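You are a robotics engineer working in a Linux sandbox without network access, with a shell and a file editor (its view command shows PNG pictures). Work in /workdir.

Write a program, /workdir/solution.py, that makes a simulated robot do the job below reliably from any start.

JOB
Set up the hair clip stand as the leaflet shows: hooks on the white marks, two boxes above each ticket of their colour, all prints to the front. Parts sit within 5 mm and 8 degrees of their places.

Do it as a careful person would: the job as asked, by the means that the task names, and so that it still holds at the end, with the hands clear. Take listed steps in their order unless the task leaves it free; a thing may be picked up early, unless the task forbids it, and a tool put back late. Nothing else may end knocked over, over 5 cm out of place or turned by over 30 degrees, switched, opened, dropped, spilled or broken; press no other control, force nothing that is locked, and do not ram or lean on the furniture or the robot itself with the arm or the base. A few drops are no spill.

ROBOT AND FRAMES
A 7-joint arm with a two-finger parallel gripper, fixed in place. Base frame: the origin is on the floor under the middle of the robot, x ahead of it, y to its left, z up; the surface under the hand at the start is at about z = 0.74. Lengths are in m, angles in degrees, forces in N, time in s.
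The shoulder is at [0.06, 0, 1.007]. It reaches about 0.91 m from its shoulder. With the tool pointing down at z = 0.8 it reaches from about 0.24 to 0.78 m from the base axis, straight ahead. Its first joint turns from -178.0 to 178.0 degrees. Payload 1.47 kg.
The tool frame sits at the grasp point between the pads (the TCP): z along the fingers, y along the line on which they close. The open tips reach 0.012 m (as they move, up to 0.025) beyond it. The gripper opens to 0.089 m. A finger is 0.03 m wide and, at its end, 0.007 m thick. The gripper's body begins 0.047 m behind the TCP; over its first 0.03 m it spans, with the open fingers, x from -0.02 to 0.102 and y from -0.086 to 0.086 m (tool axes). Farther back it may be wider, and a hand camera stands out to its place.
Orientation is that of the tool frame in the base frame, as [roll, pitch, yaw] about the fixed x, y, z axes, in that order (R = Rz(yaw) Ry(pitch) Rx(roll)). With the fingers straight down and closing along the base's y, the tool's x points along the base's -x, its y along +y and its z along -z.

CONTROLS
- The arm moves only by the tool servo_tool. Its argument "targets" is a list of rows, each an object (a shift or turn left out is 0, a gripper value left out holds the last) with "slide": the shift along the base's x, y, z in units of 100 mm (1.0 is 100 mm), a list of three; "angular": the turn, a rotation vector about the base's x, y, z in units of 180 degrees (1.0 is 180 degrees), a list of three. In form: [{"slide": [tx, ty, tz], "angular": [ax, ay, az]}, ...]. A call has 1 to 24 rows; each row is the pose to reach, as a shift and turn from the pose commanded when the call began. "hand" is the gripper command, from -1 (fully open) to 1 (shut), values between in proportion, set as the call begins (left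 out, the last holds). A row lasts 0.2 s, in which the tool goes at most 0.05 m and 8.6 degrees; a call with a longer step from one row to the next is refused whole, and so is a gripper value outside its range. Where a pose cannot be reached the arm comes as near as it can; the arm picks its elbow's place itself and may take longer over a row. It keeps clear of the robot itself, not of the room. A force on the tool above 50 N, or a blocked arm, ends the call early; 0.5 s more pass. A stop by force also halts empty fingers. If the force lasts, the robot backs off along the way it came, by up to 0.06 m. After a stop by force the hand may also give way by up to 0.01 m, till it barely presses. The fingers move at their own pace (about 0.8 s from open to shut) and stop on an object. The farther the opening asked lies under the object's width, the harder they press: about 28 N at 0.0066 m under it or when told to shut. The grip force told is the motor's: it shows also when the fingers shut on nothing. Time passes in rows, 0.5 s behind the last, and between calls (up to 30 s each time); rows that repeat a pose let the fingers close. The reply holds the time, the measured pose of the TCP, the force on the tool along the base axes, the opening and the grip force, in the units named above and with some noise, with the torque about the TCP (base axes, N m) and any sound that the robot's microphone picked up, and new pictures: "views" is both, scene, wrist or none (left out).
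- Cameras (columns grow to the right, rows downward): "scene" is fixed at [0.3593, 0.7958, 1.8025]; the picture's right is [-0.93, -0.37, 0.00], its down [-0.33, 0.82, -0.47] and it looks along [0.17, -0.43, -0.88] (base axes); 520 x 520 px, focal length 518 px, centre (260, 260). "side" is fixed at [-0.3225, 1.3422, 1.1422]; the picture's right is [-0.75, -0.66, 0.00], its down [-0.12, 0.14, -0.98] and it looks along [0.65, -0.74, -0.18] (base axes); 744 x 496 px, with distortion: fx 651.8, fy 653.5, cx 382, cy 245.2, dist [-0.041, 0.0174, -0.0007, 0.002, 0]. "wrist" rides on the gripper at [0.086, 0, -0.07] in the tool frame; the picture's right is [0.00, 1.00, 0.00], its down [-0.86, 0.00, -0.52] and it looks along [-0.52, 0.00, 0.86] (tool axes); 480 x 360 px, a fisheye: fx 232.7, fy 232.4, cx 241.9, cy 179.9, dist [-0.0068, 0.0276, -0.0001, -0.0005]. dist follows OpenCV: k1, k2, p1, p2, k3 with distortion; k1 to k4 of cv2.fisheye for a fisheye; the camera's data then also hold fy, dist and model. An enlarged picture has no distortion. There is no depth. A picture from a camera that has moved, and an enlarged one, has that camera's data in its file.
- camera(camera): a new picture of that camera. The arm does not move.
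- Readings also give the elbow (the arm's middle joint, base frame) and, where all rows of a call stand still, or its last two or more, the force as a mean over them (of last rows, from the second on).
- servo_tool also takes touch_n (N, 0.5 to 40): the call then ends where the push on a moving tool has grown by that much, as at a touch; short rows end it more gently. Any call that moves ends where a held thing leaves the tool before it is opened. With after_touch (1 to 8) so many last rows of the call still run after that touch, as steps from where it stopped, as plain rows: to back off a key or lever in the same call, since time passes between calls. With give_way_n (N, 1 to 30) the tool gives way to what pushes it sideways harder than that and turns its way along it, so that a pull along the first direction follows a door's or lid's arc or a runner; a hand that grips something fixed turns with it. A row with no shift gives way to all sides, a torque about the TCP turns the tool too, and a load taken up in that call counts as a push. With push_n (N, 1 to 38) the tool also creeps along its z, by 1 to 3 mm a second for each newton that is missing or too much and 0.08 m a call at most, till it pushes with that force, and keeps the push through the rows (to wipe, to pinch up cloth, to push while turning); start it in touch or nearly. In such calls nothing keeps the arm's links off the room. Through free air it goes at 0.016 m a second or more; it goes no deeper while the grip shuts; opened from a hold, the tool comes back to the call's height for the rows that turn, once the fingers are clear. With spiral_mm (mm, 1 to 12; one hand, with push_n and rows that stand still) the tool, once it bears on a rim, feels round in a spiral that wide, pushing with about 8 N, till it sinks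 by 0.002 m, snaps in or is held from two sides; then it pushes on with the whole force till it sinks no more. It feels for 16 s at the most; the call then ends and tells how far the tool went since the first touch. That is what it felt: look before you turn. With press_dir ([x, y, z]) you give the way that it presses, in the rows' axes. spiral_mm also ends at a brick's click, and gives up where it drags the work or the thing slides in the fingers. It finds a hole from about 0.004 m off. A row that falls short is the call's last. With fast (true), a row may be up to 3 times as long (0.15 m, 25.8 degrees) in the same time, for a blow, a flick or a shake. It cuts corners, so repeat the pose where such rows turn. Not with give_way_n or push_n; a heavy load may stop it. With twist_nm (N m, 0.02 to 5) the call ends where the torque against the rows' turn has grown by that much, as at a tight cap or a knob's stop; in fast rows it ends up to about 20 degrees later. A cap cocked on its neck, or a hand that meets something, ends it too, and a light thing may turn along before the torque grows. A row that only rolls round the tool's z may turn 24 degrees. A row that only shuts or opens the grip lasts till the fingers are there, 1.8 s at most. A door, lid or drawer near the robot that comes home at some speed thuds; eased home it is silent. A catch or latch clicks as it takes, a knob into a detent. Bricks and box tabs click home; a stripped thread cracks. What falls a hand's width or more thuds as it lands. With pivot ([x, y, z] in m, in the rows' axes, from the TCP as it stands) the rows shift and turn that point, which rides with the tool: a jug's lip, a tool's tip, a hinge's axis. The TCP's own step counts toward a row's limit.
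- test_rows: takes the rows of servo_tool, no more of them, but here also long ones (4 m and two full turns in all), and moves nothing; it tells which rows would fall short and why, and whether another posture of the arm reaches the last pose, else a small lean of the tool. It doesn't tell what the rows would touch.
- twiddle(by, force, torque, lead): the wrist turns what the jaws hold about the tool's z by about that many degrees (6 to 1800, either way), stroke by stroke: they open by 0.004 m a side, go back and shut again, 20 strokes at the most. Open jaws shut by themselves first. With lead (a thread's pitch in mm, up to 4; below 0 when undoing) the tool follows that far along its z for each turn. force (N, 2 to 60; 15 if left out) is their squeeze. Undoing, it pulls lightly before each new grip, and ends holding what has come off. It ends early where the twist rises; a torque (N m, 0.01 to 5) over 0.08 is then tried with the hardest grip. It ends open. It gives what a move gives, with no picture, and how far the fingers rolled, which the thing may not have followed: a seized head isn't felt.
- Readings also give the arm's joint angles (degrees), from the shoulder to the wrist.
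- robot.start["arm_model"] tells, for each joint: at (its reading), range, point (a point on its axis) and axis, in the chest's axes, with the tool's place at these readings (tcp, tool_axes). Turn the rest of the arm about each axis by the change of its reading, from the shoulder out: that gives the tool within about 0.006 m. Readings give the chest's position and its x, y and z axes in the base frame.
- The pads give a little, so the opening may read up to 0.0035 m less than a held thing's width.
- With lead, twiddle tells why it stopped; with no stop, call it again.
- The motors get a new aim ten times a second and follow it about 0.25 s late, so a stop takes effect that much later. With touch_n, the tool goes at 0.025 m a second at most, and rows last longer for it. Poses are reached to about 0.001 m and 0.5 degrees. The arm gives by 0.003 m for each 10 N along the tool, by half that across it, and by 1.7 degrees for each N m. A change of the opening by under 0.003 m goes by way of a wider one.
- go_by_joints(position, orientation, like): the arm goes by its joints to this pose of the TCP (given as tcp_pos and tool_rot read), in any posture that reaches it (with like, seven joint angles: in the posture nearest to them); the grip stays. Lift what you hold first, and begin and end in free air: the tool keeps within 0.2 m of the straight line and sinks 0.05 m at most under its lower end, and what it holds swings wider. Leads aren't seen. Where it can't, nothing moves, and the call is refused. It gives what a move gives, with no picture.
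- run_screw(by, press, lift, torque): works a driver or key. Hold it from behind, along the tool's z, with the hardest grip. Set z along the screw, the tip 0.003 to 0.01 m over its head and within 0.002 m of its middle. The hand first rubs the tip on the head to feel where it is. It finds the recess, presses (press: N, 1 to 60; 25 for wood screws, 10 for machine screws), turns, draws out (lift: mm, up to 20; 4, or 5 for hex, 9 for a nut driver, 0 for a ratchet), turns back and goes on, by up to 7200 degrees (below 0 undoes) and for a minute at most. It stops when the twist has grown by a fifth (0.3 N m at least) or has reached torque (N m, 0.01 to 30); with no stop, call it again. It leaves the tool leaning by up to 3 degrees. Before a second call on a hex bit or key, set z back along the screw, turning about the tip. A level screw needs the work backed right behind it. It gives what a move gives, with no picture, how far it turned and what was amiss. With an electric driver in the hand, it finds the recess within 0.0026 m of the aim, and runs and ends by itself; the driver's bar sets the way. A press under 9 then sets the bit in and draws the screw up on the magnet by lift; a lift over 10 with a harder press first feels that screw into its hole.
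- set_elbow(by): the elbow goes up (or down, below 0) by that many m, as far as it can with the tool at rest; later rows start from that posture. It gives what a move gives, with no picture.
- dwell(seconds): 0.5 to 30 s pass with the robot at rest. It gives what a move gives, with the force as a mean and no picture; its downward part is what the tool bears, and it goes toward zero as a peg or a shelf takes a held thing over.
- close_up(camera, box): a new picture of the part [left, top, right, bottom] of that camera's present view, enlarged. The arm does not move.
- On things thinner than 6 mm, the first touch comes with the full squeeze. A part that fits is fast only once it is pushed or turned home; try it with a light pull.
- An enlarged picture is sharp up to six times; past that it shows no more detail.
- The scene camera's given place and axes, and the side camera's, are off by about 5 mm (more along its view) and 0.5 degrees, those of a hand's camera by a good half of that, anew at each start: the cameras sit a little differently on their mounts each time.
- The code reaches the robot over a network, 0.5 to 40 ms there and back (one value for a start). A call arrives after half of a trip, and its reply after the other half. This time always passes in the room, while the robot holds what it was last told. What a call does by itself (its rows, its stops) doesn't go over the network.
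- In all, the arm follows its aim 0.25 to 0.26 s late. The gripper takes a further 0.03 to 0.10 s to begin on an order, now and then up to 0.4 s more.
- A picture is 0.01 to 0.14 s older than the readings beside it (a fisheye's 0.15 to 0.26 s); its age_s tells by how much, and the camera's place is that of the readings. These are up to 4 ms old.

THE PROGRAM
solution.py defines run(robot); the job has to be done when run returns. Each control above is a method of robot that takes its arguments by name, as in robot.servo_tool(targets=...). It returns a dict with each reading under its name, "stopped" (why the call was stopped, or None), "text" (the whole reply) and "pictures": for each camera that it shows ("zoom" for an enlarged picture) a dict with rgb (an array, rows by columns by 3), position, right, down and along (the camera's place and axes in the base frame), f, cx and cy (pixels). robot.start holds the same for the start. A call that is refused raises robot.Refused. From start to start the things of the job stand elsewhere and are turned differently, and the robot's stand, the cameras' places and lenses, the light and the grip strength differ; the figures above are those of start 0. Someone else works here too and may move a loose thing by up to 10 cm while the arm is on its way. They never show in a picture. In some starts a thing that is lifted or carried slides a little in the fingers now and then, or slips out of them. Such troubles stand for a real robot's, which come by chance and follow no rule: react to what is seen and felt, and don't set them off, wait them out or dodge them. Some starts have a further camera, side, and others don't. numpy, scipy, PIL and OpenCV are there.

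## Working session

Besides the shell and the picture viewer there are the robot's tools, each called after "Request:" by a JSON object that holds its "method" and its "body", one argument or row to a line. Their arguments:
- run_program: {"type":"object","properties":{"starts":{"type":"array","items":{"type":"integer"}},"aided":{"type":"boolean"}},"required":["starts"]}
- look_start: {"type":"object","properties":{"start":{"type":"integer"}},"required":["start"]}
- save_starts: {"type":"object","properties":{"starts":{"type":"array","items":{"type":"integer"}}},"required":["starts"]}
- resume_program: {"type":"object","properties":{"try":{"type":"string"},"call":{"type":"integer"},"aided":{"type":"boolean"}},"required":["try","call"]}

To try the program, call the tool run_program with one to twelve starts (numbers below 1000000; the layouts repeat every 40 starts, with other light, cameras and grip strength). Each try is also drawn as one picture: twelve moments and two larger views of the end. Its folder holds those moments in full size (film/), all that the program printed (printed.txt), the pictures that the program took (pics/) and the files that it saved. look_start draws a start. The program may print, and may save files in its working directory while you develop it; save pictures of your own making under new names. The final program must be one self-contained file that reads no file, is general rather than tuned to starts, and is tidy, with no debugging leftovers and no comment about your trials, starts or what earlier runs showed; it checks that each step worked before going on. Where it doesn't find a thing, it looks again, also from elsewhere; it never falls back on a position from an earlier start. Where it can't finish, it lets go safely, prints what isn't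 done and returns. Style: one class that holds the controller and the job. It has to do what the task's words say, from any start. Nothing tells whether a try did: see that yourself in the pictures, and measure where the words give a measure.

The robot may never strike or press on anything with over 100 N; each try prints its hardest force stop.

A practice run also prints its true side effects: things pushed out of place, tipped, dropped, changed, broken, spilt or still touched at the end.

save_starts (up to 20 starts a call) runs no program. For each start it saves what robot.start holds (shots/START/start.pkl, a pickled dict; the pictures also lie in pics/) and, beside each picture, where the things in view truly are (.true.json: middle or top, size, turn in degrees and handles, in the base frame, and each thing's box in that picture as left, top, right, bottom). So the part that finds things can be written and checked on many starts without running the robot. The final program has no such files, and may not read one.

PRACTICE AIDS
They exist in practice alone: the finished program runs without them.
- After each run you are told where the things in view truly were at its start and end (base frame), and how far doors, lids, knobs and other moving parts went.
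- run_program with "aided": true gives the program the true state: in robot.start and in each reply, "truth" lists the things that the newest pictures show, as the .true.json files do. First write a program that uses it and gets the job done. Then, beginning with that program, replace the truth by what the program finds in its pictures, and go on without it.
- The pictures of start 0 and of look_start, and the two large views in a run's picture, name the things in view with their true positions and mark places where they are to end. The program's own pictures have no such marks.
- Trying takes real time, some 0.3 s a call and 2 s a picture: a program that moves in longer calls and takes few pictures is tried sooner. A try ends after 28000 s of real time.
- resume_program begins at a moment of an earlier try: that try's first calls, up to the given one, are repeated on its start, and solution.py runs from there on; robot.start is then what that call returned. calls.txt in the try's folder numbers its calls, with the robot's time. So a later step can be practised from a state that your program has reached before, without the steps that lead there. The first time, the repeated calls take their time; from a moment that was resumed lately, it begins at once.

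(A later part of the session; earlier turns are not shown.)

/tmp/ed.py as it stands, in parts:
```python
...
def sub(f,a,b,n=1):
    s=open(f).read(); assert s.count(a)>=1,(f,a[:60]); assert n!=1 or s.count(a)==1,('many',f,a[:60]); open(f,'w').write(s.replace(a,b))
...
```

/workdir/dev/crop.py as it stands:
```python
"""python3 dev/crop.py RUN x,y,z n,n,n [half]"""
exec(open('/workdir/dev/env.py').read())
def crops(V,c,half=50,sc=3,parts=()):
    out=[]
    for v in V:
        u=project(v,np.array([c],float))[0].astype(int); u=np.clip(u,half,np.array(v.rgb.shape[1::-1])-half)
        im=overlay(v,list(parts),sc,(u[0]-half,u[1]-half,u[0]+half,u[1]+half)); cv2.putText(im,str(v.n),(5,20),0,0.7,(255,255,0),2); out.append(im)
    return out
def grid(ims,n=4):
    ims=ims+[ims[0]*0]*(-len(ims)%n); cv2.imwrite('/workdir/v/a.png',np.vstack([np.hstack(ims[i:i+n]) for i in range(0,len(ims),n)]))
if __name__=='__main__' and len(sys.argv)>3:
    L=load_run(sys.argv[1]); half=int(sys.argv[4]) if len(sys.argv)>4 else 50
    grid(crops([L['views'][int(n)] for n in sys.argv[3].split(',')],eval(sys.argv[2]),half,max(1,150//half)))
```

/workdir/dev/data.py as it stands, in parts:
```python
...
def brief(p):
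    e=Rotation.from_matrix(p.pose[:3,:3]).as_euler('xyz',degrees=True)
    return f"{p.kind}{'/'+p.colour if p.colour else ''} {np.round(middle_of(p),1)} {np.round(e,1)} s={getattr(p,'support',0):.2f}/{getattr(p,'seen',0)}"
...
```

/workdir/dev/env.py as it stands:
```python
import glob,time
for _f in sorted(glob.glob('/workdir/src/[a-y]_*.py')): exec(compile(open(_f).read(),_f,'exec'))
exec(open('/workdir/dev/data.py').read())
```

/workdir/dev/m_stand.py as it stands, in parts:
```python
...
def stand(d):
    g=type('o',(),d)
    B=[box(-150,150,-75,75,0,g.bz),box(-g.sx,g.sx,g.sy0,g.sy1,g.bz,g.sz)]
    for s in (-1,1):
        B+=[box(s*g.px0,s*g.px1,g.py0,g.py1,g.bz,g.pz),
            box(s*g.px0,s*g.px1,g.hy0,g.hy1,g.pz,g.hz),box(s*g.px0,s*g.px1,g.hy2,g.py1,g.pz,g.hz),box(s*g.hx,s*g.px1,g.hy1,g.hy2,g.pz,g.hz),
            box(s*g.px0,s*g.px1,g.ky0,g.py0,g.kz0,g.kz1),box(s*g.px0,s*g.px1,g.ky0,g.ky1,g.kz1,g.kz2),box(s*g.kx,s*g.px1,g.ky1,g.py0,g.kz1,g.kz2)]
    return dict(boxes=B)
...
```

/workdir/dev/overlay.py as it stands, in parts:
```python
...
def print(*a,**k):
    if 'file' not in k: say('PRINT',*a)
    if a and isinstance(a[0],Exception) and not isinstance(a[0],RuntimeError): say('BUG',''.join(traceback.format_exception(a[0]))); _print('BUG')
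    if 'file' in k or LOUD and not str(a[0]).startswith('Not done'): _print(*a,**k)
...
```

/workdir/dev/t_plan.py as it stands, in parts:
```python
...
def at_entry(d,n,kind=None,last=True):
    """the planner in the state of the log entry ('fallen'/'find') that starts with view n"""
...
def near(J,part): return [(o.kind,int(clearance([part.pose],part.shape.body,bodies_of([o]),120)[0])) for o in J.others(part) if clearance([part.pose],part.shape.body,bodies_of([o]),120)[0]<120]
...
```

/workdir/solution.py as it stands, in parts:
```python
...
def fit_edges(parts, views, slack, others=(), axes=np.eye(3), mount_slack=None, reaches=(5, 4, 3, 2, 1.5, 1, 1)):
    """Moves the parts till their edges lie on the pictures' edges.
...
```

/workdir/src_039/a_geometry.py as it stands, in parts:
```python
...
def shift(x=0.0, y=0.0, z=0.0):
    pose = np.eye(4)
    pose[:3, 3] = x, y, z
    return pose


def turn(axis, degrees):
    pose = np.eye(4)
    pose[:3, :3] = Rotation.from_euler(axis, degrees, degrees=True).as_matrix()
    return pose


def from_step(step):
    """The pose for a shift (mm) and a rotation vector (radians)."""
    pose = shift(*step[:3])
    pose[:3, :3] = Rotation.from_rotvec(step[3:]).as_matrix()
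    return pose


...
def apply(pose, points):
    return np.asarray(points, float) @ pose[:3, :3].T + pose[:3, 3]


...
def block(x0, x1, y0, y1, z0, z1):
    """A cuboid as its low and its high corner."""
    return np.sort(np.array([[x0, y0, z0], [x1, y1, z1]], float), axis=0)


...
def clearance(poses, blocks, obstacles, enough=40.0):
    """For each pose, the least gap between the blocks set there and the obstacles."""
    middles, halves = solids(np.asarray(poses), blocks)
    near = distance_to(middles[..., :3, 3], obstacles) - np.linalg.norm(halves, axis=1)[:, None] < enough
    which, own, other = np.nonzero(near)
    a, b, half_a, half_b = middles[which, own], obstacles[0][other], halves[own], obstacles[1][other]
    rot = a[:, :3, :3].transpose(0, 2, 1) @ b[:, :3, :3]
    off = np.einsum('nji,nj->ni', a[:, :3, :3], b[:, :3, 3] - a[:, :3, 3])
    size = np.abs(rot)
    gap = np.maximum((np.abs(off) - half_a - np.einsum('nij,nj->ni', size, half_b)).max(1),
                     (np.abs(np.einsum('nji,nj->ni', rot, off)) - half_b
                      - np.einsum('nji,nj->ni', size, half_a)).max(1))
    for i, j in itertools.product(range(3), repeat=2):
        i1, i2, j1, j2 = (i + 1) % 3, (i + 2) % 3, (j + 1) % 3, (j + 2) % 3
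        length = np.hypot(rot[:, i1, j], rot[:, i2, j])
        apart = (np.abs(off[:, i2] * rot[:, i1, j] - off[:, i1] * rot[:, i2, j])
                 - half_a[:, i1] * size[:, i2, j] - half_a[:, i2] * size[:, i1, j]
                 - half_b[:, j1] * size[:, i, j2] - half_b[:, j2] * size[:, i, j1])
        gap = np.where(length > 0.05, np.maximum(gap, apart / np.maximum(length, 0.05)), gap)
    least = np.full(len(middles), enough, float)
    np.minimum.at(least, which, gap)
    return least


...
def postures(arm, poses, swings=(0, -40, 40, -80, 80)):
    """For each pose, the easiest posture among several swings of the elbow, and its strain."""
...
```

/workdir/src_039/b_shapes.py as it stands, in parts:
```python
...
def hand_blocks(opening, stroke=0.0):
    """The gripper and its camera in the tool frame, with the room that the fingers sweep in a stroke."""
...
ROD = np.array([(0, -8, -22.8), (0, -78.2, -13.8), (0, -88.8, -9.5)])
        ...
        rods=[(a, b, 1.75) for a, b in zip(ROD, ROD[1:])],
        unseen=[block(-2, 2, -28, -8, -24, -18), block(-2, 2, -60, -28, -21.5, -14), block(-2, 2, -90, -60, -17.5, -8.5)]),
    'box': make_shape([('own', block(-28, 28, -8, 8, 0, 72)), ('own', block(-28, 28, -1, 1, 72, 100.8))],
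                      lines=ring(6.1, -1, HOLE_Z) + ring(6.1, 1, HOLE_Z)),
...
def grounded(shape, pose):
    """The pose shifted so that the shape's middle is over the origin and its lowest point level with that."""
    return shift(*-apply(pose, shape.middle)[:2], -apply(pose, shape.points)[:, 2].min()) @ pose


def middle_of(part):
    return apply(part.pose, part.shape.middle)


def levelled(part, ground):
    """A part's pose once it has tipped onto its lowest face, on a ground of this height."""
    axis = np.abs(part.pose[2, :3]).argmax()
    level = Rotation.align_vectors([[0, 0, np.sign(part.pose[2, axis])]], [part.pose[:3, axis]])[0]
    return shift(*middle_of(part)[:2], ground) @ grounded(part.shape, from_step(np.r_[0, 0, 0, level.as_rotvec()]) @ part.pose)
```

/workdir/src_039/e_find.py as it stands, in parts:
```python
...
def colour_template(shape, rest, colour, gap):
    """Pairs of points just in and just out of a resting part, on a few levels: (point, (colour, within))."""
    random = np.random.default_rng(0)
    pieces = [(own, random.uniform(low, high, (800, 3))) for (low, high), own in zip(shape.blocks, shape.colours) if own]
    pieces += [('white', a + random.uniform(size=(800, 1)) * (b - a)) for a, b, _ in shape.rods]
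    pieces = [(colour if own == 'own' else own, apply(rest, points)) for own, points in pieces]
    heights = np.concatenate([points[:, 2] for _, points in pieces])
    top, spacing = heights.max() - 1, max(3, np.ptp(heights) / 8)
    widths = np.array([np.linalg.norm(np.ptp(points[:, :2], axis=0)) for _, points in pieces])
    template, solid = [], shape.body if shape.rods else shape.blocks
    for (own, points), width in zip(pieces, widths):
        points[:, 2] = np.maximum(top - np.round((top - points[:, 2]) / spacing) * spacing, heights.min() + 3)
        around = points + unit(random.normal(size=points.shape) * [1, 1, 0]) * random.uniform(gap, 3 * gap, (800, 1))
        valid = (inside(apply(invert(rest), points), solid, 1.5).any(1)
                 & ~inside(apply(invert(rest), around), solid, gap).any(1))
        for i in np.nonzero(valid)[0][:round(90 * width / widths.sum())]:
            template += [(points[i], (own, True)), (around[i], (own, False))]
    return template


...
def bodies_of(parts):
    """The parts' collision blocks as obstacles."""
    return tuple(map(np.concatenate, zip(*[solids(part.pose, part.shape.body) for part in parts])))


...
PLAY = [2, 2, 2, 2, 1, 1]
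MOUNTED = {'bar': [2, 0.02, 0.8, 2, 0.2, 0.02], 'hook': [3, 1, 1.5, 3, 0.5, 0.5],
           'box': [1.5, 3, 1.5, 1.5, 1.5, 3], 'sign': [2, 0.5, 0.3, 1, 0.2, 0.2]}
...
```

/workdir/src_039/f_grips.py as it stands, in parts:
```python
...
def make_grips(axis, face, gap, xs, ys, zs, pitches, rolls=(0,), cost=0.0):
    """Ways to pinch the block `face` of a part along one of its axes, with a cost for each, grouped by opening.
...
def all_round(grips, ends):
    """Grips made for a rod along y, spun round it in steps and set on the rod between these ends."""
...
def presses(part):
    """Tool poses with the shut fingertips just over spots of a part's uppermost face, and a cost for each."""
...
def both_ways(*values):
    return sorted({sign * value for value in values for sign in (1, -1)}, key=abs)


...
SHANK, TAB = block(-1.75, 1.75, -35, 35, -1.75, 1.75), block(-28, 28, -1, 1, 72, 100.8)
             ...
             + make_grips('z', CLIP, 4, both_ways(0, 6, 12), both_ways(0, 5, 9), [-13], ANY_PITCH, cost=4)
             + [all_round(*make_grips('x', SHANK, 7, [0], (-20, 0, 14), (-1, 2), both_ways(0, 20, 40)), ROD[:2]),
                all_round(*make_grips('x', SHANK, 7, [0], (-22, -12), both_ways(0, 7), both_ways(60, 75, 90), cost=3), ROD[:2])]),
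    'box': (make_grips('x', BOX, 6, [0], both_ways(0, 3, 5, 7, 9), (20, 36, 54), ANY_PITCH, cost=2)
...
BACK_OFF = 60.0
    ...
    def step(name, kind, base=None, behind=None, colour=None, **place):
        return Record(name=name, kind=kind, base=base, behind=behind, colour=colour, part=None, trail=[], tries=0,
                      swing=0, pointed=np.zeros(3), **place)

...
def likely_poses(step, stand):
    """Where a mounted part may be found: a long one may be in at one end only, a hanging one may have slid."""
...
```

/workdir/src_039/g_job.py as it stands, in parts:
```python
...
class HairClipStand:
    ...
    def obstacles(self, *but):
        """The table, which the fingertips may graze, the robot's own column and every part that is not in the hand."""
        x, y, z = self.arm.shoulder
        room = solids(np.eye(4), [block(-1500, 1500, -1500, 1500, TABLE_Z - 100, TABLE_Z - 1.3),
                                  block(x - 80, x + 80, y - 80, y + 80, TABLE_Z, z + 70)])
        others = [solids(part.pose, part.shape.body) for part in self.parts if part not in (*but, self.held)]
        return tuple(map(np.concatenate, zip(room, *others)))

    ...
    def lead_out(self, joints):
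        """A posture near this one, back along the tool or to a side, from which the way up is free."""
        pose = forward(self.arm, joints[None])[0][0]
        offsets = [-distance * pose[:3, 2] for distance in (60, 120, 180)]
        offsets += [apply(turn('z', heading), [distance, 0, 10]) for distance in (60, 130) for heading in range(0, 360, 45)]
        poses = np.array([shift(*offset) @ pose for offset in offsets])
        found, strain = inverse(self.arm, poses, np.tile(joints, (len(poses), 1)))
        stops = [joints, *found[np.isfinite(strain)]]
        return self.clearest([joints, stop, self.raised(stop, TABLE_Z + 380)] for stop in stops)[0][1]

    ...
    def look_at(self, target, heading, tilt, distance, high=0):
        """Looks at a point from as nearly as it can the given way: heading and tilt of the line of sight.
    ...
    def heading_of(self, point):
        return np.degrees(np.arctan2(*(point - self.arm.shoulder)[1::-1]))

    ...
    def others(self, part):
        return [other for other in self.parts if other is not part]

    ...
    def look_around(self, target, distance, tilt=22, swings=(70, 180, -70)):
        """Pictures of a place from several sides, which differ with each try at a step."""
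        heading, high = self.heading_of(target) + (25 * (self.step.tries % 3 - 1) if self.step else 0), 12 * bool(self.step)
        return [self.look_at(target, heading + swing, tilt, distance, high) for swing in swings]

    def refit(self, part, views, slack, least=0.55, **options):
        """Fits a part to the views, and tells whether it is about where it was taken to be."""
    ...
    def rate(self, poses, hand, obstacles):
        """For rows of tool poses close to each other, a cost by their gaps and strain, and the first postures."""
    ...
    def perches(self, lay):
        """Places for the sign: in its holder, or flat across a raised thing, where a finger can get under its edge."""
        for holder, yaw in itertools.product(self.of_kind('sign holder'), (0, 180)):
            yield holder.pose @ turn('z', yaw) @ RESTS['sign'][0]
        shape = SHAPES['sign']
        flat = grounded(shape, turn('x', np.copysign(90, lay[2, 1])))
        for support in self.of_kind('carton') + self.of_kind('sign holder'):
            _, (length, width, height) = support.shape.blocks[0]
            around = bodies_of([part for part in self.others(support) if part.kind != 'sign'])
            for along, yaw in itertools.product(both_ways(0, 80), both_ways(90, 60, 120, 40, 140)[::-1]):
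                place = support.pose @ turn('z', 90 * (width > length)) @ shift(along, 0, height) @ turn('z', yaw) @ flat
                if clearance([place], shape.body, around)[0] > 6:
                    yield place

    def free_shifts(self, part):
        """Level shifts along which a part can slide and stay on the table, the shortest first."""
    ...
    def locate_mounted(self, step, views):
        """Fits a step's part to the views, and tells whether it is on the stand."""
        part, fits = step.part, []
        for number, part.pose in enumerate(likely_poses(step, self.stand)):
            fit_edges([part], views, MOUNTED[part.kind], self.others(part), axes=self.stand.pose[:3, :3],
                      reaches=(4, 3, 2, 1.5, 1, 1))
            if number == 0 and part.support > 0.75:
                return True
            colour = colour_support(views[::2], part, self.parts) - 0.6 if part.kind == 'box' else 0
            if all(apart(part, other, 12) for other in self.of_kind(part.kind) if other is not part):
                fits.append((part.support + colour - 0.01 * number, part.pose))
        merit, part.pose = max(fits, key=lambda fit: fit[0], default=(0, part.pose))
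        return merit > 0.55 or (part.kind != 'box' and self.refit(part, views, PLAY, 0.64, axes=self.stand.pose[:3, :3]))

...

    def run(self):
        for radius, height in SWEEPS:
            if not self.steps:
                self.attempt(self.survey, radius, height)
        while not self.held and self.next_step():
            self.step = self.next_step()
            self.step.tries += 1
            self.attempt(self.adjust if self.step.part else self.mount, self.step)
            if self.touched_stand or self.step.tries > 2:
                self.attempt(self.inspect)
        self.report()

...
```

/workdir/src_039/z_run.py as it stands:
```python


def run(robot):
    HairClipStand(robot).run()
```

```bash
cd /workdir && python3 - <<'E'
exec(open('dev/ed.py').read())
sub('src/b_shapes.py',"""        unseen=[block(-2, 2, -28, -8, -24, -18), block(-2, 2, -60, -28, -21.5, -14), block(-2, 2, -90, -60, -17.5, -8.5)]),""",
"""        unseen=[block(-2, 2, -28, -8, -24, -18), block(-2, 2, -60, -28, -21.5, -14),
                block(-2, 2, -90, -60, -17.5, -8.5)]),""")
sub('src/b_shapes.py',"""    return shift(*middle_of(part)[:2], ground) @ grounded(part.shape, from_step(np.r_[0, 0, 0, level.as_rotvec()]) @ part.pose)
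""","""    pose = from_step(np.r_[0, 0, 0, level.as_rotvec()]) @ part.pose
    return shift(*middle_of(part)[:2], ground) @ grounded(part.shape, pose)
""")
sub('src/e_find.py',"""    pieces = [(own, random.uniform(low, high, (800, 3))) for (low, high), own in zip(shape.blocks, shape.colours) if own]""",
"""    pieces = [(own, random.uniform(*corners, (800, 3))) for corners, own in zip(shape.blocks, shape.colours) if own]""")
sub('src/f_grips.py',"""             + [all_round(*make_grips('x', SHANK, 7, [0], (-20, 0, 14), (-1, 2), both_ways(0, 20, 40)), ROD[:2]),
                all_round(*make_grips('x', SHANK, 7, [0], (-22, -12), both_ways(0, 7), both_ways(60, 75, 90), cost=3), ROD[:2])]),""",
"""             + [all_round(grips, ROD[:2]) for grips in (
                 make_grips('x', SHANK, 7, [0], (-20, 0, 14), (-1, 2), both_ways(0, 20, 40))
                 + make_grips('x', SHANK, 7, [0], (-22, -12), both_ways(0, 7), both_ways(60, 75, 90), cost=3))]),""")
f='src/g_job.py'
sub(f,"""        offsets += [apply(turn('z', heading), [distance, 0, 10]) for distance in (60, 130) for heading in range(0, 360, 45)]""",
"""        offsets += [apply(turn('z', yaw), [distance, 0, 10]) for distance in (60, 130) for yaw in range(0, 360, 45)]""")
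sub(f,"""        heading, high = self.heading_of(target) + (25 * (self.step.tries % 3 - 1) if self.step else 0), 12 * bool(self.step)
        return [self.look_at(target, heading + swing, tilt, distance, high) for swing in swings]""",
"""        aside, high = (25 * (self.step.tries % 3 - 1), 12) if self.step else (0, 0)
        heading = self.heading_of(target) + aside
        return [self.look_at(target, heading + swing, tilt, distance, high) for swing in swings]""")
sub(f,"""            around = bodies_of([part for part in self.others(support) if part.kind != 'sign'])
            for along, yaw in itertools.product(both_ways(0, 80), both_ways(90, 60, 120, 40, 140)[::-1]):
                place = support.pose @ turn('z', 90 * (width > length)) @ shift(along, 0, height) @ turn('z', yaw) @ flat
""","""            top = support.pose @ turn('z', 90 * (width > length)) @ shift(z=height)
            around = bodies_of([part for part in self.others(support) if part.kind != 'sign'])
            for along, yaw in itertools.product(both_ways(0, 80), both_ways(90, 60, 120, 40, 140)[::-1]):
                place = top @ shift(along) @ turn('z', yaw) @ flat
""")
sub(f,"""        part, fits = step.part, []
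        for number, part.pose in enumerate(likely_poses(step, self.stand)):
            fit_edges([part], views, MOUNTED[part.kind], self.others(part), axes=self.stand.pose[:3, :3],
                      reaches=(4, 3, 2, 1.5, 1, 1))
""","""        part, fits, axes = step.part, [], self.stand.pose[:3, :3]
        for number, part.pose in enumerate(likely_poses(step, self.stand)):
            fit_edges([part], views, MOUNTED[part.kind], self.others(part), axes=axes, reaches=(4, 3, 2, 1.5, 1, 1))
""")
sub(f,"self.refit(part, views, PLAY, 0.64, axes=self.stand.pose[:3, :3]))","self.refit(part, views, PLAY, 0.64, axes=axes))")
sub('src/a_geometry.py',"""        apart = (np.abs(off[:, i2] * rot[:, i1, j] - off[:, i1] * rot[:, i2, j])
                 - half_a[:, i1] * size[:, i2, j] - half_a[:, i2] * size[:, i1, j]
                 - half_b[:, j1] * size[:, i, j2] - half_b[:, j2] * size[:, i, j1])
        gap = np.where(length > 0.05, np.maximum(gap, apart / np.maximum(length, 0.05)), gap)""",
"""        space = (np.abs(off[:, i2] * rot[:, i1, j] - off[:, i1] * rot[:, i2, j])
                 - half_a[:, i1] * size[:, i2, j] - half_a[:, i2] * size[:, i1, j]
                 - half_b[:, j1] * size[:, i, j2] - half_b[:, j2] * size[:, i, j1])
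        gap = np.where(length > 0.05, np.maximum(gap, space / np.maximum(length, 0.05)), gap)""")
sub(f,"""    def run(self):
        for radius""","""    def run(self):
        \"\"\"Surveys the table, works through the steps with an inspection after each, and tells what is left.\"\"\"
        for radius""")
E
cat src/z_run.py | head -3 | cat -A; sed -i 's/SEED=5/SEED=6/' dev/x_drop.py; ./build.sh final; awk 'length>120{print FILENAME":"FNR": "length}' src/*.py; cat -s solution.py | wc -l;  ./build.sh dev/x_drop.py
```

```text
$
$
def run(robot):$
load 3.2
1991
```

Request:
{"method": "run_program", "body": {
  "starts": [66,58,44,71],
  "aided": true
}}

```text
start 66: the program ran to its end; ended at 764 s after 449 calls; force stops 0; side effects: none; picture: runs/040_start66/film.png
truly, at the start (base frame, m): peg stand middle [0.685, 0.003, 0.85], turned 55.0 degrees; hook bar middle [0.591, 0.39, 0.755], turned -6.0 degrees; header sign middle [0.624, -0.463, 0.775], turned -155.0 degrees; bar hook middle [0.456, 0.23, 0.773], turned 13.0 degrees; hair clip box middle [0.474, -0.269, 0.794], turned -87.0 degrees; hair clip box middle [0.606, -0.263, 0.794], turned -87.0 degrees; bar hook middle [0.51, 0.243, 0.773], turned 13.0 degrees; hair clip box middle [0.43, -0.272, 0.794], turned -87.0 degrees; hair clip box middle [0.562, -0.265, 0.794], turned -87.0 degrees; bar hook middle [0.563, 0.255, 0.773], turned 13.0 degrees; hair clip box middle [0.518, -0.267, 0.794], turned -87.0 degrees; hair clip box middle [0.65, -0.261, 0.794], turned -87.0 degrees; hook holder middle [0.503, 0.272, 0.762], turned 13.0 degrees; bar holder middle [0.591, 0.39, 0.745], turned -6.0 degrees
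truly, at the end (base frame, m): peg stand middle [0.685, 0.003, 0.85], turned 55.0 degrees; hook bar middle [0.662, 0.021, 0.901], turned -125.0 degrees; header sign middle [0.64, 0.035, 0.971], turned 55.0 degrees; bar hook middle [0.745, 0.068, 0.898], turned 55.0 degrees; hair clip box middle [0.473, -0.27, 0.794], turned -87.0 degrees; hair clip box middle [0.604, -0.263, 0.794], turned -87.0 degrees; bar hook middle [0.51, 0.241, 0.773], turned 14.0 degrees; hair clip box middle [0.429, -0.272, 0.794], turned -87.0 degrees; hair clip box middle [0.56, -0.265, 0.794], turned -87.0 degrees; bar hook middle [0.563, 0.255, 0.773], turned 14.0 degrees; hair clip box middle [0.743, 0.07, 0.853], turned 57.0 degrees; hair clip box middle [0.761, 0.057, 0.854], turned 57.0 degrees; slotted carton middle [0.539, -0.267, 0.756], turned -87.0 degrees
DONE 764s b2 h3 b3 b3 s2

start 58: the program ran to its end; ended at 1456 s after 709 calls; force stops 0; side effects: none; picture: runs/040_start58/film.png
truly, at the start (base frame, m): peg stand middle [0.557, -0.351, 0.85], turned 90.0 degrees; hook bar middle [0.921, 0.031, 0.751], turned -67.0 degrees; header sign middle [0.297, -0.601, 0.775], turned 141.0 degrees; bar hook middle [0.61, -0.02, 0.773], turned -41.0 degrees; hair clip box middle [0.299, -0.418, 0.794], turned -136.0 degrees; hair clip box middle [0.39, -0.513, 0.794], turned -136.0 degrees; bar hook middle [0.651, -0.057, 0.773], turned -41.0 degrees; hair clip box middle [0.268, -0.386, 0.794], turned -136.0 degrees; hair clip box middle [0.36, -0.482, 0.794], turned -136.0 degrees; bar hook middle [0.692, -0.093, 0.773], turned -41.0 degrees; hair clip box middle [0.329, -0.45, 0.794], turned -136.0 degrees; hair clip box middle [0.421,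 -0.545, 0.794], turned -136.0 degrees; slotted carton middle [0.345, -0.466, 0.756], turned -136.0 degrees; sign holder middle [0.297, -0.601, 0.75], turned -39.0 degrees
truly, at the end (base frame, m): peg stand middle [0.557, -0.351, 0.85], turned 90.0 degrees; hook bar middle [0.527, -0.352, 0.901], turned 90.0 degrees; header sign middle [0.574, -0.27, 0.752], turned 84.0 degrees; bar hook middle [0.61, -0.02, 0.773], turned -41.0 degrees; hair clip box middle [0.589, -0.436, 0.854], turned 90.0 degrees; hair clip box middle [0.562, -0.436, 0.852], turned 107.0 degrees; bar hook middle [0.567, -0.437, 0.898], turned 90.0 degrees; hair clip box middle [0.267, -0.386, 0.794], turned -136.0 degrees; hair clip box middle [0.359, -0.481, 0.794], turned -136.0 degrees; bar hook middle [0.692, -0.093, 0.773], turned -41.0 degrees; hair clip box middle [0.329, -0.45, 0.794], turned -136.0 degrees; hair clip box middle [0.42, -0.545, 0.794], turned -136.0 degrees; hook holder middle [0.671, -0.034, 0.762], turned -41.0 degrees; slotted carton middle [0.344, -0.466, 0.756], turned -136.0 degrees
GAVE UP sign
GAVE UP rear pink box
DONE 1456s b3 h2 b6 b3 s6

start 44: the program ran to its end; ended at 346 s after 169 calls; force stops 0; side effects: none; picture: runs/040_start44/film.png
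truly, at the start (base frame, m): peg stand middle [0.504, 0.246, 0.85], turned -100.0 degrees; hook bar middle [0.432, 0.725, 0.751], turned 160.0 degrees; header sign middle [0.444, -0.174, 0.775], turned 160.0 degrees; bar hook middle [0.238, 0.483, 0.754], turned -122.0 degrees; hair clip box middle [0.408, -0.032, 0.794], turned -79.0 degrees; hair clip box middle [0.537, -0.006, 0.794], turned -79.0 degrees; bar hook middle [0.329, 0.476, 0.773], turned 18.0 degrees; hair clip box middle [0.365, -0.04, 0.794], turned -79.0 degrees; hair clip box middle [0.494, -0.015, 0.794], turned -79.0 degrees; bar hook middle [0.382, 0.494, 0.773], turned 18.0 degrees; hair clip box middle [0.451, -0.023, 0.794], turned -79.0 degrees; hair clip box middle [0.58, 0.002, 0.794], turned -79.0 degrees; hook holder middle [0.32, 0.505, 0.762], turned 18.0 degrees
truly, at the end (base frame, m): peg stand middle [0.504, 0.246, 0.85], turned -100.0 degrees; hook bar middle [0.441, 0.749, 0.744], turned 160.0 degrees; header sign middle [0.559, 0.237, 0.971], turned -100.0 degrees; bar hook middle [0.238, 0.483, 0.754], turned -122.0 degrees; hair clip box middle [0.408, -0.032, 0.794], turned -79.0 degrees; hair clip box middle [0.537, -0.006, 0.794], turned -79.0 degrees; bar hook middle [0.329, 0.476, 0.773], turned 18.0 degrees; hair clip box middle [0.365, -0.04, 0.794], turned -79.0 degrees; hair clip box middle [0.494, -0.015, 0.794], turned -79.0 degrees; bar hook middle [0.382, 0.494, 0.773], turned 18.0 degrees; hair clip box middle [0.451, -0.023, 0.794], turned -79.0 degrees; hair clip box middle [0.58, 0.002, 0.794], turned -79.0 degrees; leaflet middle [0.728, 0.549, 0.873], turned -89.0 degrees; hook holder middle [0.32, 0.505, 0.762], turned 18.0 degrees
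GAVE UP bar
GAVE UP hook over the purple ticket
GAVE UP rear purple box
GAVE UP front purple box
DONE 346s b6 h6 b6 b6 s2

start 71: the program ran to its end; ended at 958 s after 555 calls; force stops 0; side effects: none; picture: runs/040_start71/film.png
truly, at the start (base frame, m): peg stand middle [0.484, 0.186, 0.85], turned -84.0 degrees; hook bar middle [0.44, 0.701, 0.751], turned 25.0 degrees; header sign middle [0.425, -0.236, 0.775], turned -159.0 degrees; bar hook middle [0.239, 0.485, 0.755], turned -117.0 degrees; hair clip box middle [0.418, -0.094, 0.794], turned -88.0 degrees; hair clip box middle [0.55, -0.09, 0.794], turned -88.0 degrees; bar hook middle [0.318, 0.456, 0.773], turned -3.0 degrees; hair clip box middle [0.374, -0.096, 0.794], turned -88.0 degrees; hair clip box middle [0.506, -0.091, 0.794], turned -88.0 degrees; bar hook middle [0.381, 0.418, 0.752], turned -7.0 degrees; hair clip box middle [0.462, -0.093, 0.794], turned -88.0 degrees; hair clip box middle [0.594, -0.088, 0.794], turned -88.0 degrees; slotted carton middle [0.484, -0.092, 0.756], turned -88.0 degrees
truly, at the end (base frame, m): peg stand middle [0.484, 0.186, 0.85], turned -84.0 degrees; hook bar middle [0.513, 0.189, 0.901], turned -84.0 degrees; header sign middle [0.539, 0.191, 0.971], turned 95.0 degrees; bar hook middle [0.239, 0.485, 0.755], turned -117.0 degrees; hair clip box middle [0.417, -0.095, 0.794], turned -88.0 degrees; hair clip box middle [0.549, -0.09, 0.794], turned -88.0 degrees; bar hook middle [0.318, 0.456, 0.773], turned -3.0 degrees; hair clip box middle [0.475, 0.185, 0.853], turned -84.0 degrees; hair clip box middle [0.454, 0.183, 0.854], turned -84.0 degrees; bar hook middle [0.473, 0.185, 0.898], turned -84.0 degrees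; hair clip box middle [0.29, 0.271, 0.79], turned 0.0 degrees; hair clip box middle [0.593, -0.088, 0.794], turned -88.0 degrees; hook holder middle [0.32, 0.486, 0.762], turned -3.0 degrees
truly, parts that move: stapler arm turns from 0 (shut) to 9 (open) degrees: -0 at the start, -0 to -0 on the way, -0 at the end
DONE 958s b2 h2 b3 b2 s4
```

```bash
cd /workdir && for n in 71 44 58; do echo "--$n"; grep "DROP\|PRINT\|== REGRIP\|== DRAG\|ADJUST\|BUG\|GAVE\|print sign" runs/040_start$n/trace.txt | grep -v "slipped out\|Not done" | cut -c1-105; done
```

```text
--71
[74]   print sign 0.69
[116] DROP bar stage 0 0.89 at [-32.  48. 331.]
[233] DROP hook lift 0.66
[307] DROP box stage 0 0.10 at [281.   3. 202.]
[413] PRINT the box did not go in
[493] DROP box stage 0 0.57 at [ -75. -135.  249.]
[530] == REGRIP box/purple [358.6 157.3 748. ] [90.  -0.  36.3] s=0.86/1259
[596] == REGRIP box/purple [ 509.1 -349.7  748. ] [ 90.    0.  -53.5] s=0.91/1273
[718] DROP sign lift 0.49
[737]   print sign 0.41
[752] DROP sign stage 0 0.91 at [ 58.  67. 387.]
[795]   print sign -1.83
[795] == REGRIP sign [572.5 374.2 742. ] [ 90.   -0.  -83.9] s=0.91/636
[811]   print sign 0.72
[869]   print sign -2.09
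[882]   print sign 0.59
[919] == ADJUST sign
--44
[70]   print sign 0.89
[101] DROP bar lift 0.67
[134] == REGRIP bar [440.4 748.5 744. ] [-90.    0.  -19.5] s=0.73/2131
[134] == DRAG bar [440.4 748.5 744. ] [-90.    0.  -19.5] s=0.73/2131
[134] PRINT there is no way to get at the bar
[179] == REGRIP bar [440.5 748.5 744. ] [ 90.    0.  160.4] s=0.77/2102
[179] == DRAG bar [440.5 748.5 744. ] [ 90.    0.  160.4] s=0.77/2102
[179] PRINT there is no way to get at the bar
[246] == REGRIP bar [440.3 748.4 744. ] [ 90.    0.  160.4] s=0.79/2085
[246] == DRAG bar [440.3 748.4 744. ] [ 90.    0.  160.4] s=0.79/2085
[246] PRINT there is no way to get at the bar
[273] GAVE UP bar
[273] GAVE UP hook over the purple ticket
[273] GAVE UP rear purple box
[273] GAVE UP front purple box
[287] DROP sign lift 0.71
[304]   print sign 0.40
--58
[85]   print sign 0.38
[102] == REGRIP bar [923.1  31.7 749.2] [  0.   -0.  -66.5] s=0.73/1281
[120] DROP bar lift 0.59
[136] == REGRIP bar [925.4  37.6 750.8] [  0.2  -0.3 113.2] s=0.87/810
[236] DROP bar stage 0 0.78 at [ 52.  34. 353.]
[360] DROP hook stage 0 0.67 at [ 10. -87. 260.]
[411] == REGRIP hook [ 507.8 -400.8  798. ] [-90.    0.3 -20.9] s=0.69/847
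[411] == DRAG hook [ 507.8 -400.8  798. ] [-90.    0.3 -20.9] s=0.69/847
[488] == REGRIP hook [ 434.4 -347.9  749.1] [ 93.2 -82.8 136.6] s=0.76/883
[656] DROP box lift 0.66
[733] DROP box lift 0.90
[860] DROP box lift 0.62
[978] DROP sign stage 1 0.51 at [ -8.  48. 347.]
[1046] PRINT there is no place to look from
[1266] PRINT enough looks
[1278] PRINT the rear pink box is not on the stand
[1278] GAVE UP sign
[1410] == REGRIP box/pink [ 562.7 -436.2  853.3] [ -1.    2.8 106. ] s=0.75/326
[1410] == DRAG box/pink [ 562.7 -436.2  853.3] [ -1.    2.8 106. ] s=0.75/326
[1410] PRINT there is no way to get at the box
[1430] GAVE UP rear pink box
[1430] == ADJUST box
```

```bash
cd /workdir && awk -F'[][]' '$2>=750' runs/040_start71/trace.txt | grep -v "found\|fit stand\|STATE\|errs\|trim\|way m\|slide free" | cut -c1-165 | head -60; awk -F'[][]' '$2>=305 && $2<=345' runs/040_start71/trace.txt | grep "TRUTH\|fallen" | cut -c1-150
```

```text
[752] DROP sign stage 0 0.91 at [ 58.  67. 387.]
[752]   TRUTH new header sign [0.573, 0.374, 0.742] 96.0 90
[756] PRINT the sign slipped out of the fingers
[773] fallen sign [572.3 374.  743.1] [-90.7  -0.3 -83.8] s=0.93/213 c=0.31 ERR [-0.1 -1.1 -0.7] y96 t90 v 131 3
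[795] fallen sign [572.5 374.3 742.4] [-89.8  -0.1 -83.9] s=0.94/636 c=0.31 ERR [-0.3 -0.4 -0.5] y96 t90 v 131 7
[795]   fit sign [572.5 374.2 742. ] [-90.   -0.  -83.9] s=0.91/636 d [ 0. -0. -0.] [ 0.  0. -0.] v [131, 132, 133] ERR [-0.3 -0.  -0.5] y96 t90
[795]   print sign -1.83
[795] == REGRIP sign [572.5 374.2 742. ] [ 90.   -0.  -83.9] s=0.91/636
[795] == hover sign [572.5 374.2 742. ] [ 90.   -0.  -83.9] s=0.91/636 call 455
[811]   fit sign [572.3 374.4 742. ] [ 90.  -0. -84.] s=1.00/85 d [-0.1 -0.   0.1] [-0.  -0.1  0. ] v [138, 139] ERR [-0.4  0.   0.6] y96 t90
[811]   print sign 0.72
[811] plan cost 19.0 [-105.   19.   31.] [-0. -1.  0.] [ 44.  56.   0.  57.  -0.  67. 128.]
[818]   grip 62.1 F [-0.5, 0.1, -0.3]
[818]   TRUTH new header sign [0.572, 0.374, 0.791] 96.0 90
[819]   TRUTH new header sign [0.613, 0.332, 0.801] 96.0 90
[821]   TRUTH new header sign [0.594, 0.315, 0.94] 96.0 90
[823]   TRUTH new header sign [0.65, -0.077, 0.993] 128.0 90
[827]   TRUTH new header sign [0.424, -0.235, 0.82] 161.0 90
[828]   TRUTH new header sign [0.424, -0.235, 0.785] 161.0 90
[830]   TRUTH new header sign [0.426, -0.234, 0.762] 161.0 90
[832]   stopped: stopped in row 6: the force on the tool changed by [-0.7, -0.2, 1.2] at [0.326, -0.1997, 0.7807] call 474
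[832]   slide touch end-goal [-0.6  1.   2.6] F [ 0.1 -0.7  1.2] T [ 0.01 -0.06  0.01]
[847] fallen sign [ 424.5 -234.3  762.2] [-89.6   0.  -19.1] s=0.98/309 c=0.88 ERR [-1.3 -0.2 -0.7] y161 t90 v 140 3
[869] fallen sign [ 424.7 -234.3  762.1] [-90.    0.  -19.1] s=0.92/797 c=0.88 ERR [-1.2 -0.1 -0.7] y161 t90 v 140 7
[869]   print sign -2.09
[869] == hover sign [ 424.7 -234.3  762.1] [ 90.    0.  -19.1] s=0.92/797 call 491
[882]   fit sign [ 425.4 -233.6  762.1] [ 90.   0. -19.] s=0.95/117 d [ 0.4  0.  -0.9] [0.  0.2 0. ] v [147, 148] ERR [-0.7  0.1 -0.2] y161 t90
[882]   print sign 0.59
[882] plan cost 18.3 [40. 11. 72.] [ 0.   -0.56 -0.83] [-60.  46.   0.  86.  39.  91. 124.]
[887]   grip 9.2 F [-0.2, 0.9, 4.3]
[889]   split jump [-56.  31.  -0.  95.  41.  94. 130.] [-19.  22.  -0.  79.  21.  99.  26.]
[892]   split jump [-21.  22.   2.  79.  20.  99.  26.] [ 17.  13.   0.  63.   0. 104. -78.]
[896]   fit sign [ 537.1  192.3 1149.6] [ -0.1   0.1 -84.4] s=0.56/34 d [ 0.  -0.1  0. ] [0. 0. 0.] v [149, 150] ERR [-1.2  0.2 -0.4] y96 t180
[898]   fit sign [ 536.6  191.4 1019.2] [ -0.    0.1 -84.4] s=0.82/34 d [-0.  -0.1 -0. ] [ 0. -0.  0.] v [151, 152] ERR [-1.5 -0.3  3.2] y96 t177
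[901]   stopped: stopped in row 6: the force on the tool changed by [-0.7, 0.9, -0.1] at [0.5422, 0.1514, 1.0315] call 510
[901]   slide touch end-goal [-0.3  0.6 16. ] F [-1.  -0.6 -0.1] T [-0.04  0.03 -0.01]
[919]   inspect v 153 stand 0.77 ba 0.4 -0.0 2.5 s78 | ho 0.5 -0.2 3.6 s77 | bo -1.3 0.9 1.0 s78 | bo 0.1 0.2 1.1 s85 | si 2.5 9.8 4.1 s24
[919] == ADJUST sign
[919] == hover sign [537.5 189.3 981. ] [  0.6  -4.  -84.5] s=0.24/288 call 522
[925]   fit sign [537.6 186.2 981. ] [  0.6  -4.  -84.5] s=0.85/88 d [ 3.  -0.2 -0.2] [-0. -0. -0.] v [159, 160] ERR [ 2.7 -0.7 -0.2] y95 t176
[925] plan cost 0.5 [-0.  0. 54.] [ 0.  0. -1.] [ 24.   8.   0.  92.  -4.  81. -71.]
[931]   grip 4.0 F [1.5, 0.3, 0.9]
[934]   fit sign [ 537.5  191.6 1148.7] [  0.3   0.1 -84.5] s=0.97/30 d [-0.  -0.1  0. ] [0.1 0.  0.1] v [161, 162] ERR [-0.6 -0.5 -0.3] y95 t180
[936]   fit sign [ 536.8  191.1 1019.3] [  0.3   0.1 -84.4] s=0.97/30 d [-0.  -0.1  0. ] [ 0.1 -0.   0.1] v [163, 164] ERR [-0.1 -0.2  0.3] y95 t180
[958]   inspect v 165 stand 0.79 ba 0.4 -0.0 2.5 s78 | ho 0.4 0.2 3.7 s79 | bo -1.4 0.6 1.0 s80 | bo 0.2 -0.0 1.0 s86 | si 0.8 0.3 0.7 s92
[958] mount [ 0.2  1.3  2.8 -2.2  2.4 -1.8] real 1309s
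[307]   TRUTH new hair clip box [0.481, -0.094, 0.81] -88.0 32
[325] fallen box/purple [480.1 -93.5 809.7] [ 32.1   0.1 -87.7] s=0.78/483 c=1.03 ERR [-0.5 -0.9  0.2] y-88 t32 v 57 3
[325] fallen box/orange [579.  -86.9 851.4] [153.3  -2.9  91.5] s=0.51/302 c=0.41 ERR [  4.4  13.3 -57.4] y-88 t0 v 57 3
```

```bash
cd /workdir && awk -F'[][]' '$2>=285 && $2<=495' runs/040_start71/trace.txt | grep -v "found no\|fit stand\|STATE\|errs\|trim\|way m\|print box\|stopped:" | cut -c1-150 | awk '!/fit box/ || !/794\.4/' | head -70
```

```text
[290]   inspect v 51 stand 0.80 ba 0.4 -0.0 2.5 s78 | ho 0.7 0.1 1.5 s82
[290] == hover box/purple [504.8 -91.6 794.4] [ -0.   -0.  -88.6] s=0.81/434 call 162
[297] plan cost 1.0 [-0. -3. 67.] [ 0.  0. -1.] [-12.   4.   0. 129.  -0.  47. -13.]
[300]   slide free end-goal [-0.4 -1.4  0.1] F [-0.6  0.1 -0.2] T [-0.01 -0.02 -0.01]
[303]   grip 54.9 F [0.0, -0.1, -0.2]
[307] DROP box stage 0 0.10 at [281.   3. 202.]
[307]   TRUTH new hair clip box [0.481, -0.094, 0.81] -88.0 32
[310] PRINT the box slipped out of the fingers
[314]   slide free end-goal [ 0.5 -0.7 -0.5] F [-0.4  0.2  0.8] T [ 0.02 -0.03  0.03]
[325] found carton [482.2 -92.2 756.3] [ -0.   0. -88.] s=0.72/316 c=1.03 v 57 ERR [ 0.2 -0.8  0.3] y-88 t0
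[325] found box/pink [547.9 -89.7 795.4] [ -0.8   0.3 -88.2] s=0.80/406 c=0.87 v 57 ERR [-0.3 -1.1  1.4] y-88 t0
[325] found box/pink [415.6 -94.4 795.3] [ -0.1   0.2 -88.2] s=0.70/383 c=0.78 v 57 ERR [ 0.3 -1.5  1.3] y-88 t0
[325] found box/purple [371.7 -96.1 794. ] [  0.3  -0.2 -87.9] s=0.83/378 c=0.66 v 57 ERR [ 0.1 -1.4 -0. ] y-88 t0
[325] found box/orange [592.4 -88.4 794. ] [  0.1   0.1 -88.2] s=0.81/377 c=0.68 v 57 ERR [ 0.4 -0.6  0. ] y-88 t0
[325]   fit box/orange [459.1 -93.4 790.6] [ -1.5   0.8 -85.9] s=0.45/382 d [-0.6 -3.  -3.8] [-1.5  0.8  2.1] v [57, 58, 59] ERR [ 0.4  0.2 -4.4] y-88
[325] fallen box/purple [480.1 -93.5 809.7] [ 32.1   0.1 -87.7] s=0.78/483 c=1.03 ERR [-0.5 -0.9  0.2] y-88 t32 v 57 3
[325] fallen box/orange [579.  -86.9 851.4] [153.3  -2.9  91.5] s=0.51/302 c=0.41 ERR [  4.4  13.3 -57.4] y-88 t0 v 57 3
[351]   fit box/orange [459.  -93.6 793.6] [ -1.   -0.8 -86.3] s=0.47/924 d [ 1.1 -2.7 -0.8] [-1.  -0.8  1.7] v [57, 58, 59] ERR [ 0.6 -0.  -1.4] y-88
[351] fallen box/purple [480.2 -93.4 810. ] [ 32.3   0.2 -87.8] s=0.75/1067 c=1.03 ERR [-0.7 -0.7  0.4] y-88 t32 v 57 7
[351] fallen no box v 57 7
[351] == hover box/purple [480.2 -93.4 810. ] [ 32.3   0.2 -87.8] s=0.75/1067 call 192
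[376]   fit box/purple [480.6 -93.5 810. ] [ 32.3   0.2 -88. ] s=0.86/292 d [ 0.3  0.3 -0.2] [ 0.  -0.1 -0.2] v [64, 65] ERR [-0.5 -0.4  0.2] y-88 t32
[376] plan cost 3.3 [ 0. -3. 80.] [-0.   -0.17 -0.98] [-15. -20.   0. 159.  19.  21. -33.]
[379]   slide free end-goal [ 0.4 -0.6 -0.6] F [-0.2 -0.5 -0.5] T [-0.01 -0.01 -0.01]
[383]   grip 55.2 F [-0.3, 0.4, 0.5]
[389]   fit box/purple [385.4 176.2 996.6] [ -0.1  -0.  -84.4] s=0.86/236 d [-0.  -0.5 -0.4] [-0.2 -0.  -0. ] v [66, 67] ERR [-0.3 -0.6 -0.4] y-84 t0
[391]   fit box/purple [386.2 176.3 866.5] [ -0.2  -0.  -84.4] s=0.87/236 d [-0.  -0.2 -0.3] [-0.1 -0.  -0. ] v [68, 69] ERR [-0.4 -0.8 -0.5] y-84 t0
[394]   slide touch end-goal [ -0.1 -45.4  10.3] F [ 0.4 -0.3 -0.5] T [ 0.02 -0.01  0.03]
[397]   slide touch end-goal [  1.  -45.9   9.3] F [-0.1 -0.4 -0.5] T [ 0.03 -0.02 -0.04]
[403]   slide touch end-goal [ -0.5 -50.6  15.7] F [-0.7 -0.2 -0.8] T [ 0.   -0.   -0.01]
[406]   slide touch end-goal [  0.4 -42.2  10. ] F [ 0.2 -0.3 -0.1] T [ 0.01 -0.01 -0.01]
[410]   slide touch end-goal [  0.4 -40.4   9.7] F [ 0.2 -0.7 -0.6] T [ 0.02 -0.   -0.03]
[413] PRINT the box did not go in
[419]   slide touch end-goal [ 0.2  0.3 10.1] F [-0.4  0.2  0.5] T [-0.05 -0.03  0.01]
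[419]   TRUTH new hair clip box [0.29, 0.301, 0.79] 0.0 0
[419]   TRUTH new hair clip box [0.29, 0.267, 0.791] 0.0 5
[420]   TRUTH new hair clip box [0.29, 0.271, 0.79] 0.0 0
[428]   inspect v 70 stand 0.78 ba 0.4 -0.0 2.5 s78 | ho 0.7 -0.3 1.6 s81
[439] found box/purple [289.4 301.  790.6] [-0.   0.1  0.1] s=0.85/503 c=1.03 v 74 ERR [-0.6  0.   0.6] y0 t0
[439] found box/orange [289.4 271.4 792.4] [-0.4  0.1 -0.2] s=0.79/511 c=0.72 v 74 ERR [-0.6  0.3  2.4] y0 t0
[439]   fit box/purple [289.4 301.  790.4] [-0.  0.  0.] s=0.87/472 d [-0. -0.  0.] [-0.  0. -0.] v [74, 75, 76] ERR [-0.6  0.   0.4] y0 t0
[439]   fit box/orange [289.4 270.8 790.4] [ 0.   0.  -0.2] s=0.82/508 d [ 0.  -0.6 -0. ] [ 0.  0. -0.] v [74, 75, 76] ERR [-0.6 -0.2  0.4] y0 t0
[439] == hover box/purple [372.6 -98.1 794.4] [  0.    0.  -88.7] s=0.69/123 call 247
[447] plan cost 1.2 [-0. -0. 67.] [ 0.  0. -1.] [-17. -19.   0. 154.  -0.  46. -19.]
[450]   slide free end-goal [ 0.2 -0.2 -0.1] F [-0.2  0.8  0.6] T [-0.05  0.    0.03]
[452]   grip 55.0 F [-0.1, 0.0, -0.2]
[458]   fit box/purple [386.5 176.4 995.8] [  0.3  -0.2 -84.5] s=0.80/224 d [-0.   0.4 -0.3] [ 0.2 -0.1 -0. ] v [79, 80] ERR [-0.6 -1.4 -0.2] y-84 t0
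[461]   fit box/purple [386.6 175.9 866.2] [  0.    0.  -84.5] s=0.79/224 d [ 0.  -0.2  0. ] [-0.1 -0.  -0. ] v [81, 82] ERR [ 0.  -1.4  0.2] y-84 t0
[462]   TRUTH new bar hook [0.473, 0.185, 0.898] -84.0 4
[465]   slide free end-goal [-0.6 -0.2  0. ] F [-0.5 -0.6  0.1] T [-0.01  0.02 -0.  ]
[469]   slide free end-goal [-0.6 -0.6 -0.5] F [-0.9  0.7  0.5] T [-0.   -0.02 -0.03]
[477]   inspect v 83 stand 0.81 ba 0.4 -0.0 2.5 s78 | ho 0.6 0.0 3.7 s80 | bo -0.7 0.4 0.5 s81
[477] == hover box/purple [289.4 301.  790.4] [-0.  0.  0.] s=0.87/472 call 276
[482]   fit box/purple [289.5 300.6 790.4] [-0.   0.   0.1] s=0.84/316 d [ 0.1 -0.4 -0. ] [-0.   0.   0.1] v [87, 88] ERR [-0.5 -0.4  0.4] y0 t0
[482] plan cost 6.0 [-0. -3. 86.] [ 0.  0. -1.] [ 52. -11.   0. 143.  -0.  48. -38.]
[485]   slide free end-goal [ 0.5  0.6 -0.4] F [-0.5 -0.3 -0.3] T [-0.01  0.    0.01]
[488]   grip 55.0 F [1.1, -0.2, 0.5]
[493] DROP box stage 0 0.57 at [ -75. -135.  249.]
[493]   TRUTH new hair clip box [0.36, 0.157, 0.748] 36.0 90
```

```bash
cd /workdir && python3 dev/crop.py 040_start71 572,374,742 131,132,134,135,138,139,136,137 150
```

```text
(no output)
```

View /workdir/v/a.png

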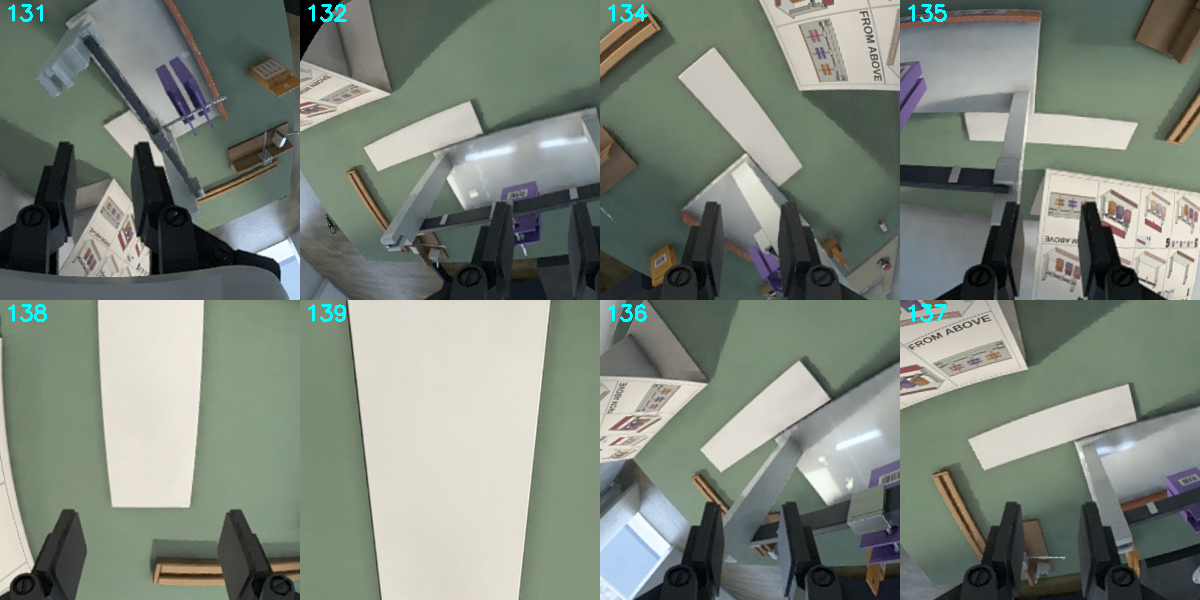

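```bash
cd /workdir && export OMP_NUM_THREADS=1 OPENBLAS_NUM_THREADS=1; grep "fallen bar" runs/040_start44/trace.txt | cut -c1-140 | head -3; cat > /tmp/w.py <<'E'
exec(open('/workdir/dev/t_plan.py').read())
J,part=at_entry('040_start44',int(sys.argv[1]))
print(brief(part),near(J,part)); print([brief(p) for p in J.parts if p.kind in('bar holder','leaflet','hook holder')]); print(J.table.round().tolist(), J.arm.shoulder)
print('shifts',[tuple(np.round(s[:2]).astype(int).tolist()) for s in J.free_shifts(part)])
(tools,costs)=presses(part); c=J.rate(np.stack([tools @ shift(z=-BACK_OFF), tools], 1), hand_blocks(0), J.obstacles())[0]; print(len(c),np.isfinite(c).sum())
g=clearance(tools,hand_blocks(0),J.obstacles(),8); print('clear',(g>1.6).sum(),'ik',np.isfinite(postures(J.arm,tools)[1]).sum())
E
python3 /tmp/w.py $(grep "fallen bar" runs/040_start44/trace.txt | head -1 | awk '{print $(NF-1)}')
```

```text
[116] fallen bar [448.5 745.7 744.4] [-76.6   0.6 -19.3] s=0.79/812 c=0.63 ERR [ 8.2 -0.6 -0.5] y160 t90 v 21 3
[134] fallen bar [440.7 749.  743.7] [-105.3   -0.2  -19.6] s=0.78/2175 c=0.58 ERR [-0.3  0.3 -0. ] y160 t90 v 21 7
[160] fallen bar [440.6 749.  743.4] [-67.3   0.4 160.4] s=0.82/938 c=0.71 ERR [ 0.4  0.6 -0.1] y160 t90 v 28 3
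bar [440.7 749.  743.7] [-105.3   -0.2  -19.6] s=0.00/0 [('leaflet', 49), ('bar holder', 36)]
['leaflet [646.4 566.  745.2] [ -0.   -0.  -88.6] s=0.00/0', 'hook holder [319.6 506.4 762.8] [-0.1  0.  18.4] s=0.00/0', 'bar holder [406.5 641.4 745. ] [-0.  -0.  -0.2] s=0.00/0']
[[890.0, 280.0], [660.0, 860.0], [290.0, 870.0], [250.0, 870.0], [210.0, 860.0], [210.0, -320.0], [250.0, -360.0], [890.0, -360.0]] [  60.1   -0.1 1007. ]
shifts [(23, 9), (4, 25), (-19, 16), (-23, -9), (-13, -22), (23, -9), (25, 0), (-12, 22), (-23, 9), (-25, 0), (4, -25), (19, -16), (19, 16), (13, 22), (-4, 25), (-19, -16), (-4, -25), (13, -22), (47, 17), (9, 49), (-38, 32), (-47, -17), (47, -17), (-25, 43), (-47, 17), (-50, 0), (38, -32), (38, 32), (25, 43), (-9, 49), (-38, -32), (25, -43), (40, 69), (-61, 51), (-75, 27), (-80, 0), (-75, -27), (-40, 69), (-88, 74), (-108, 39), (-115, 0), (-150, 55), (-160, 0)]
1404 110
clear 1068 ik 154
```

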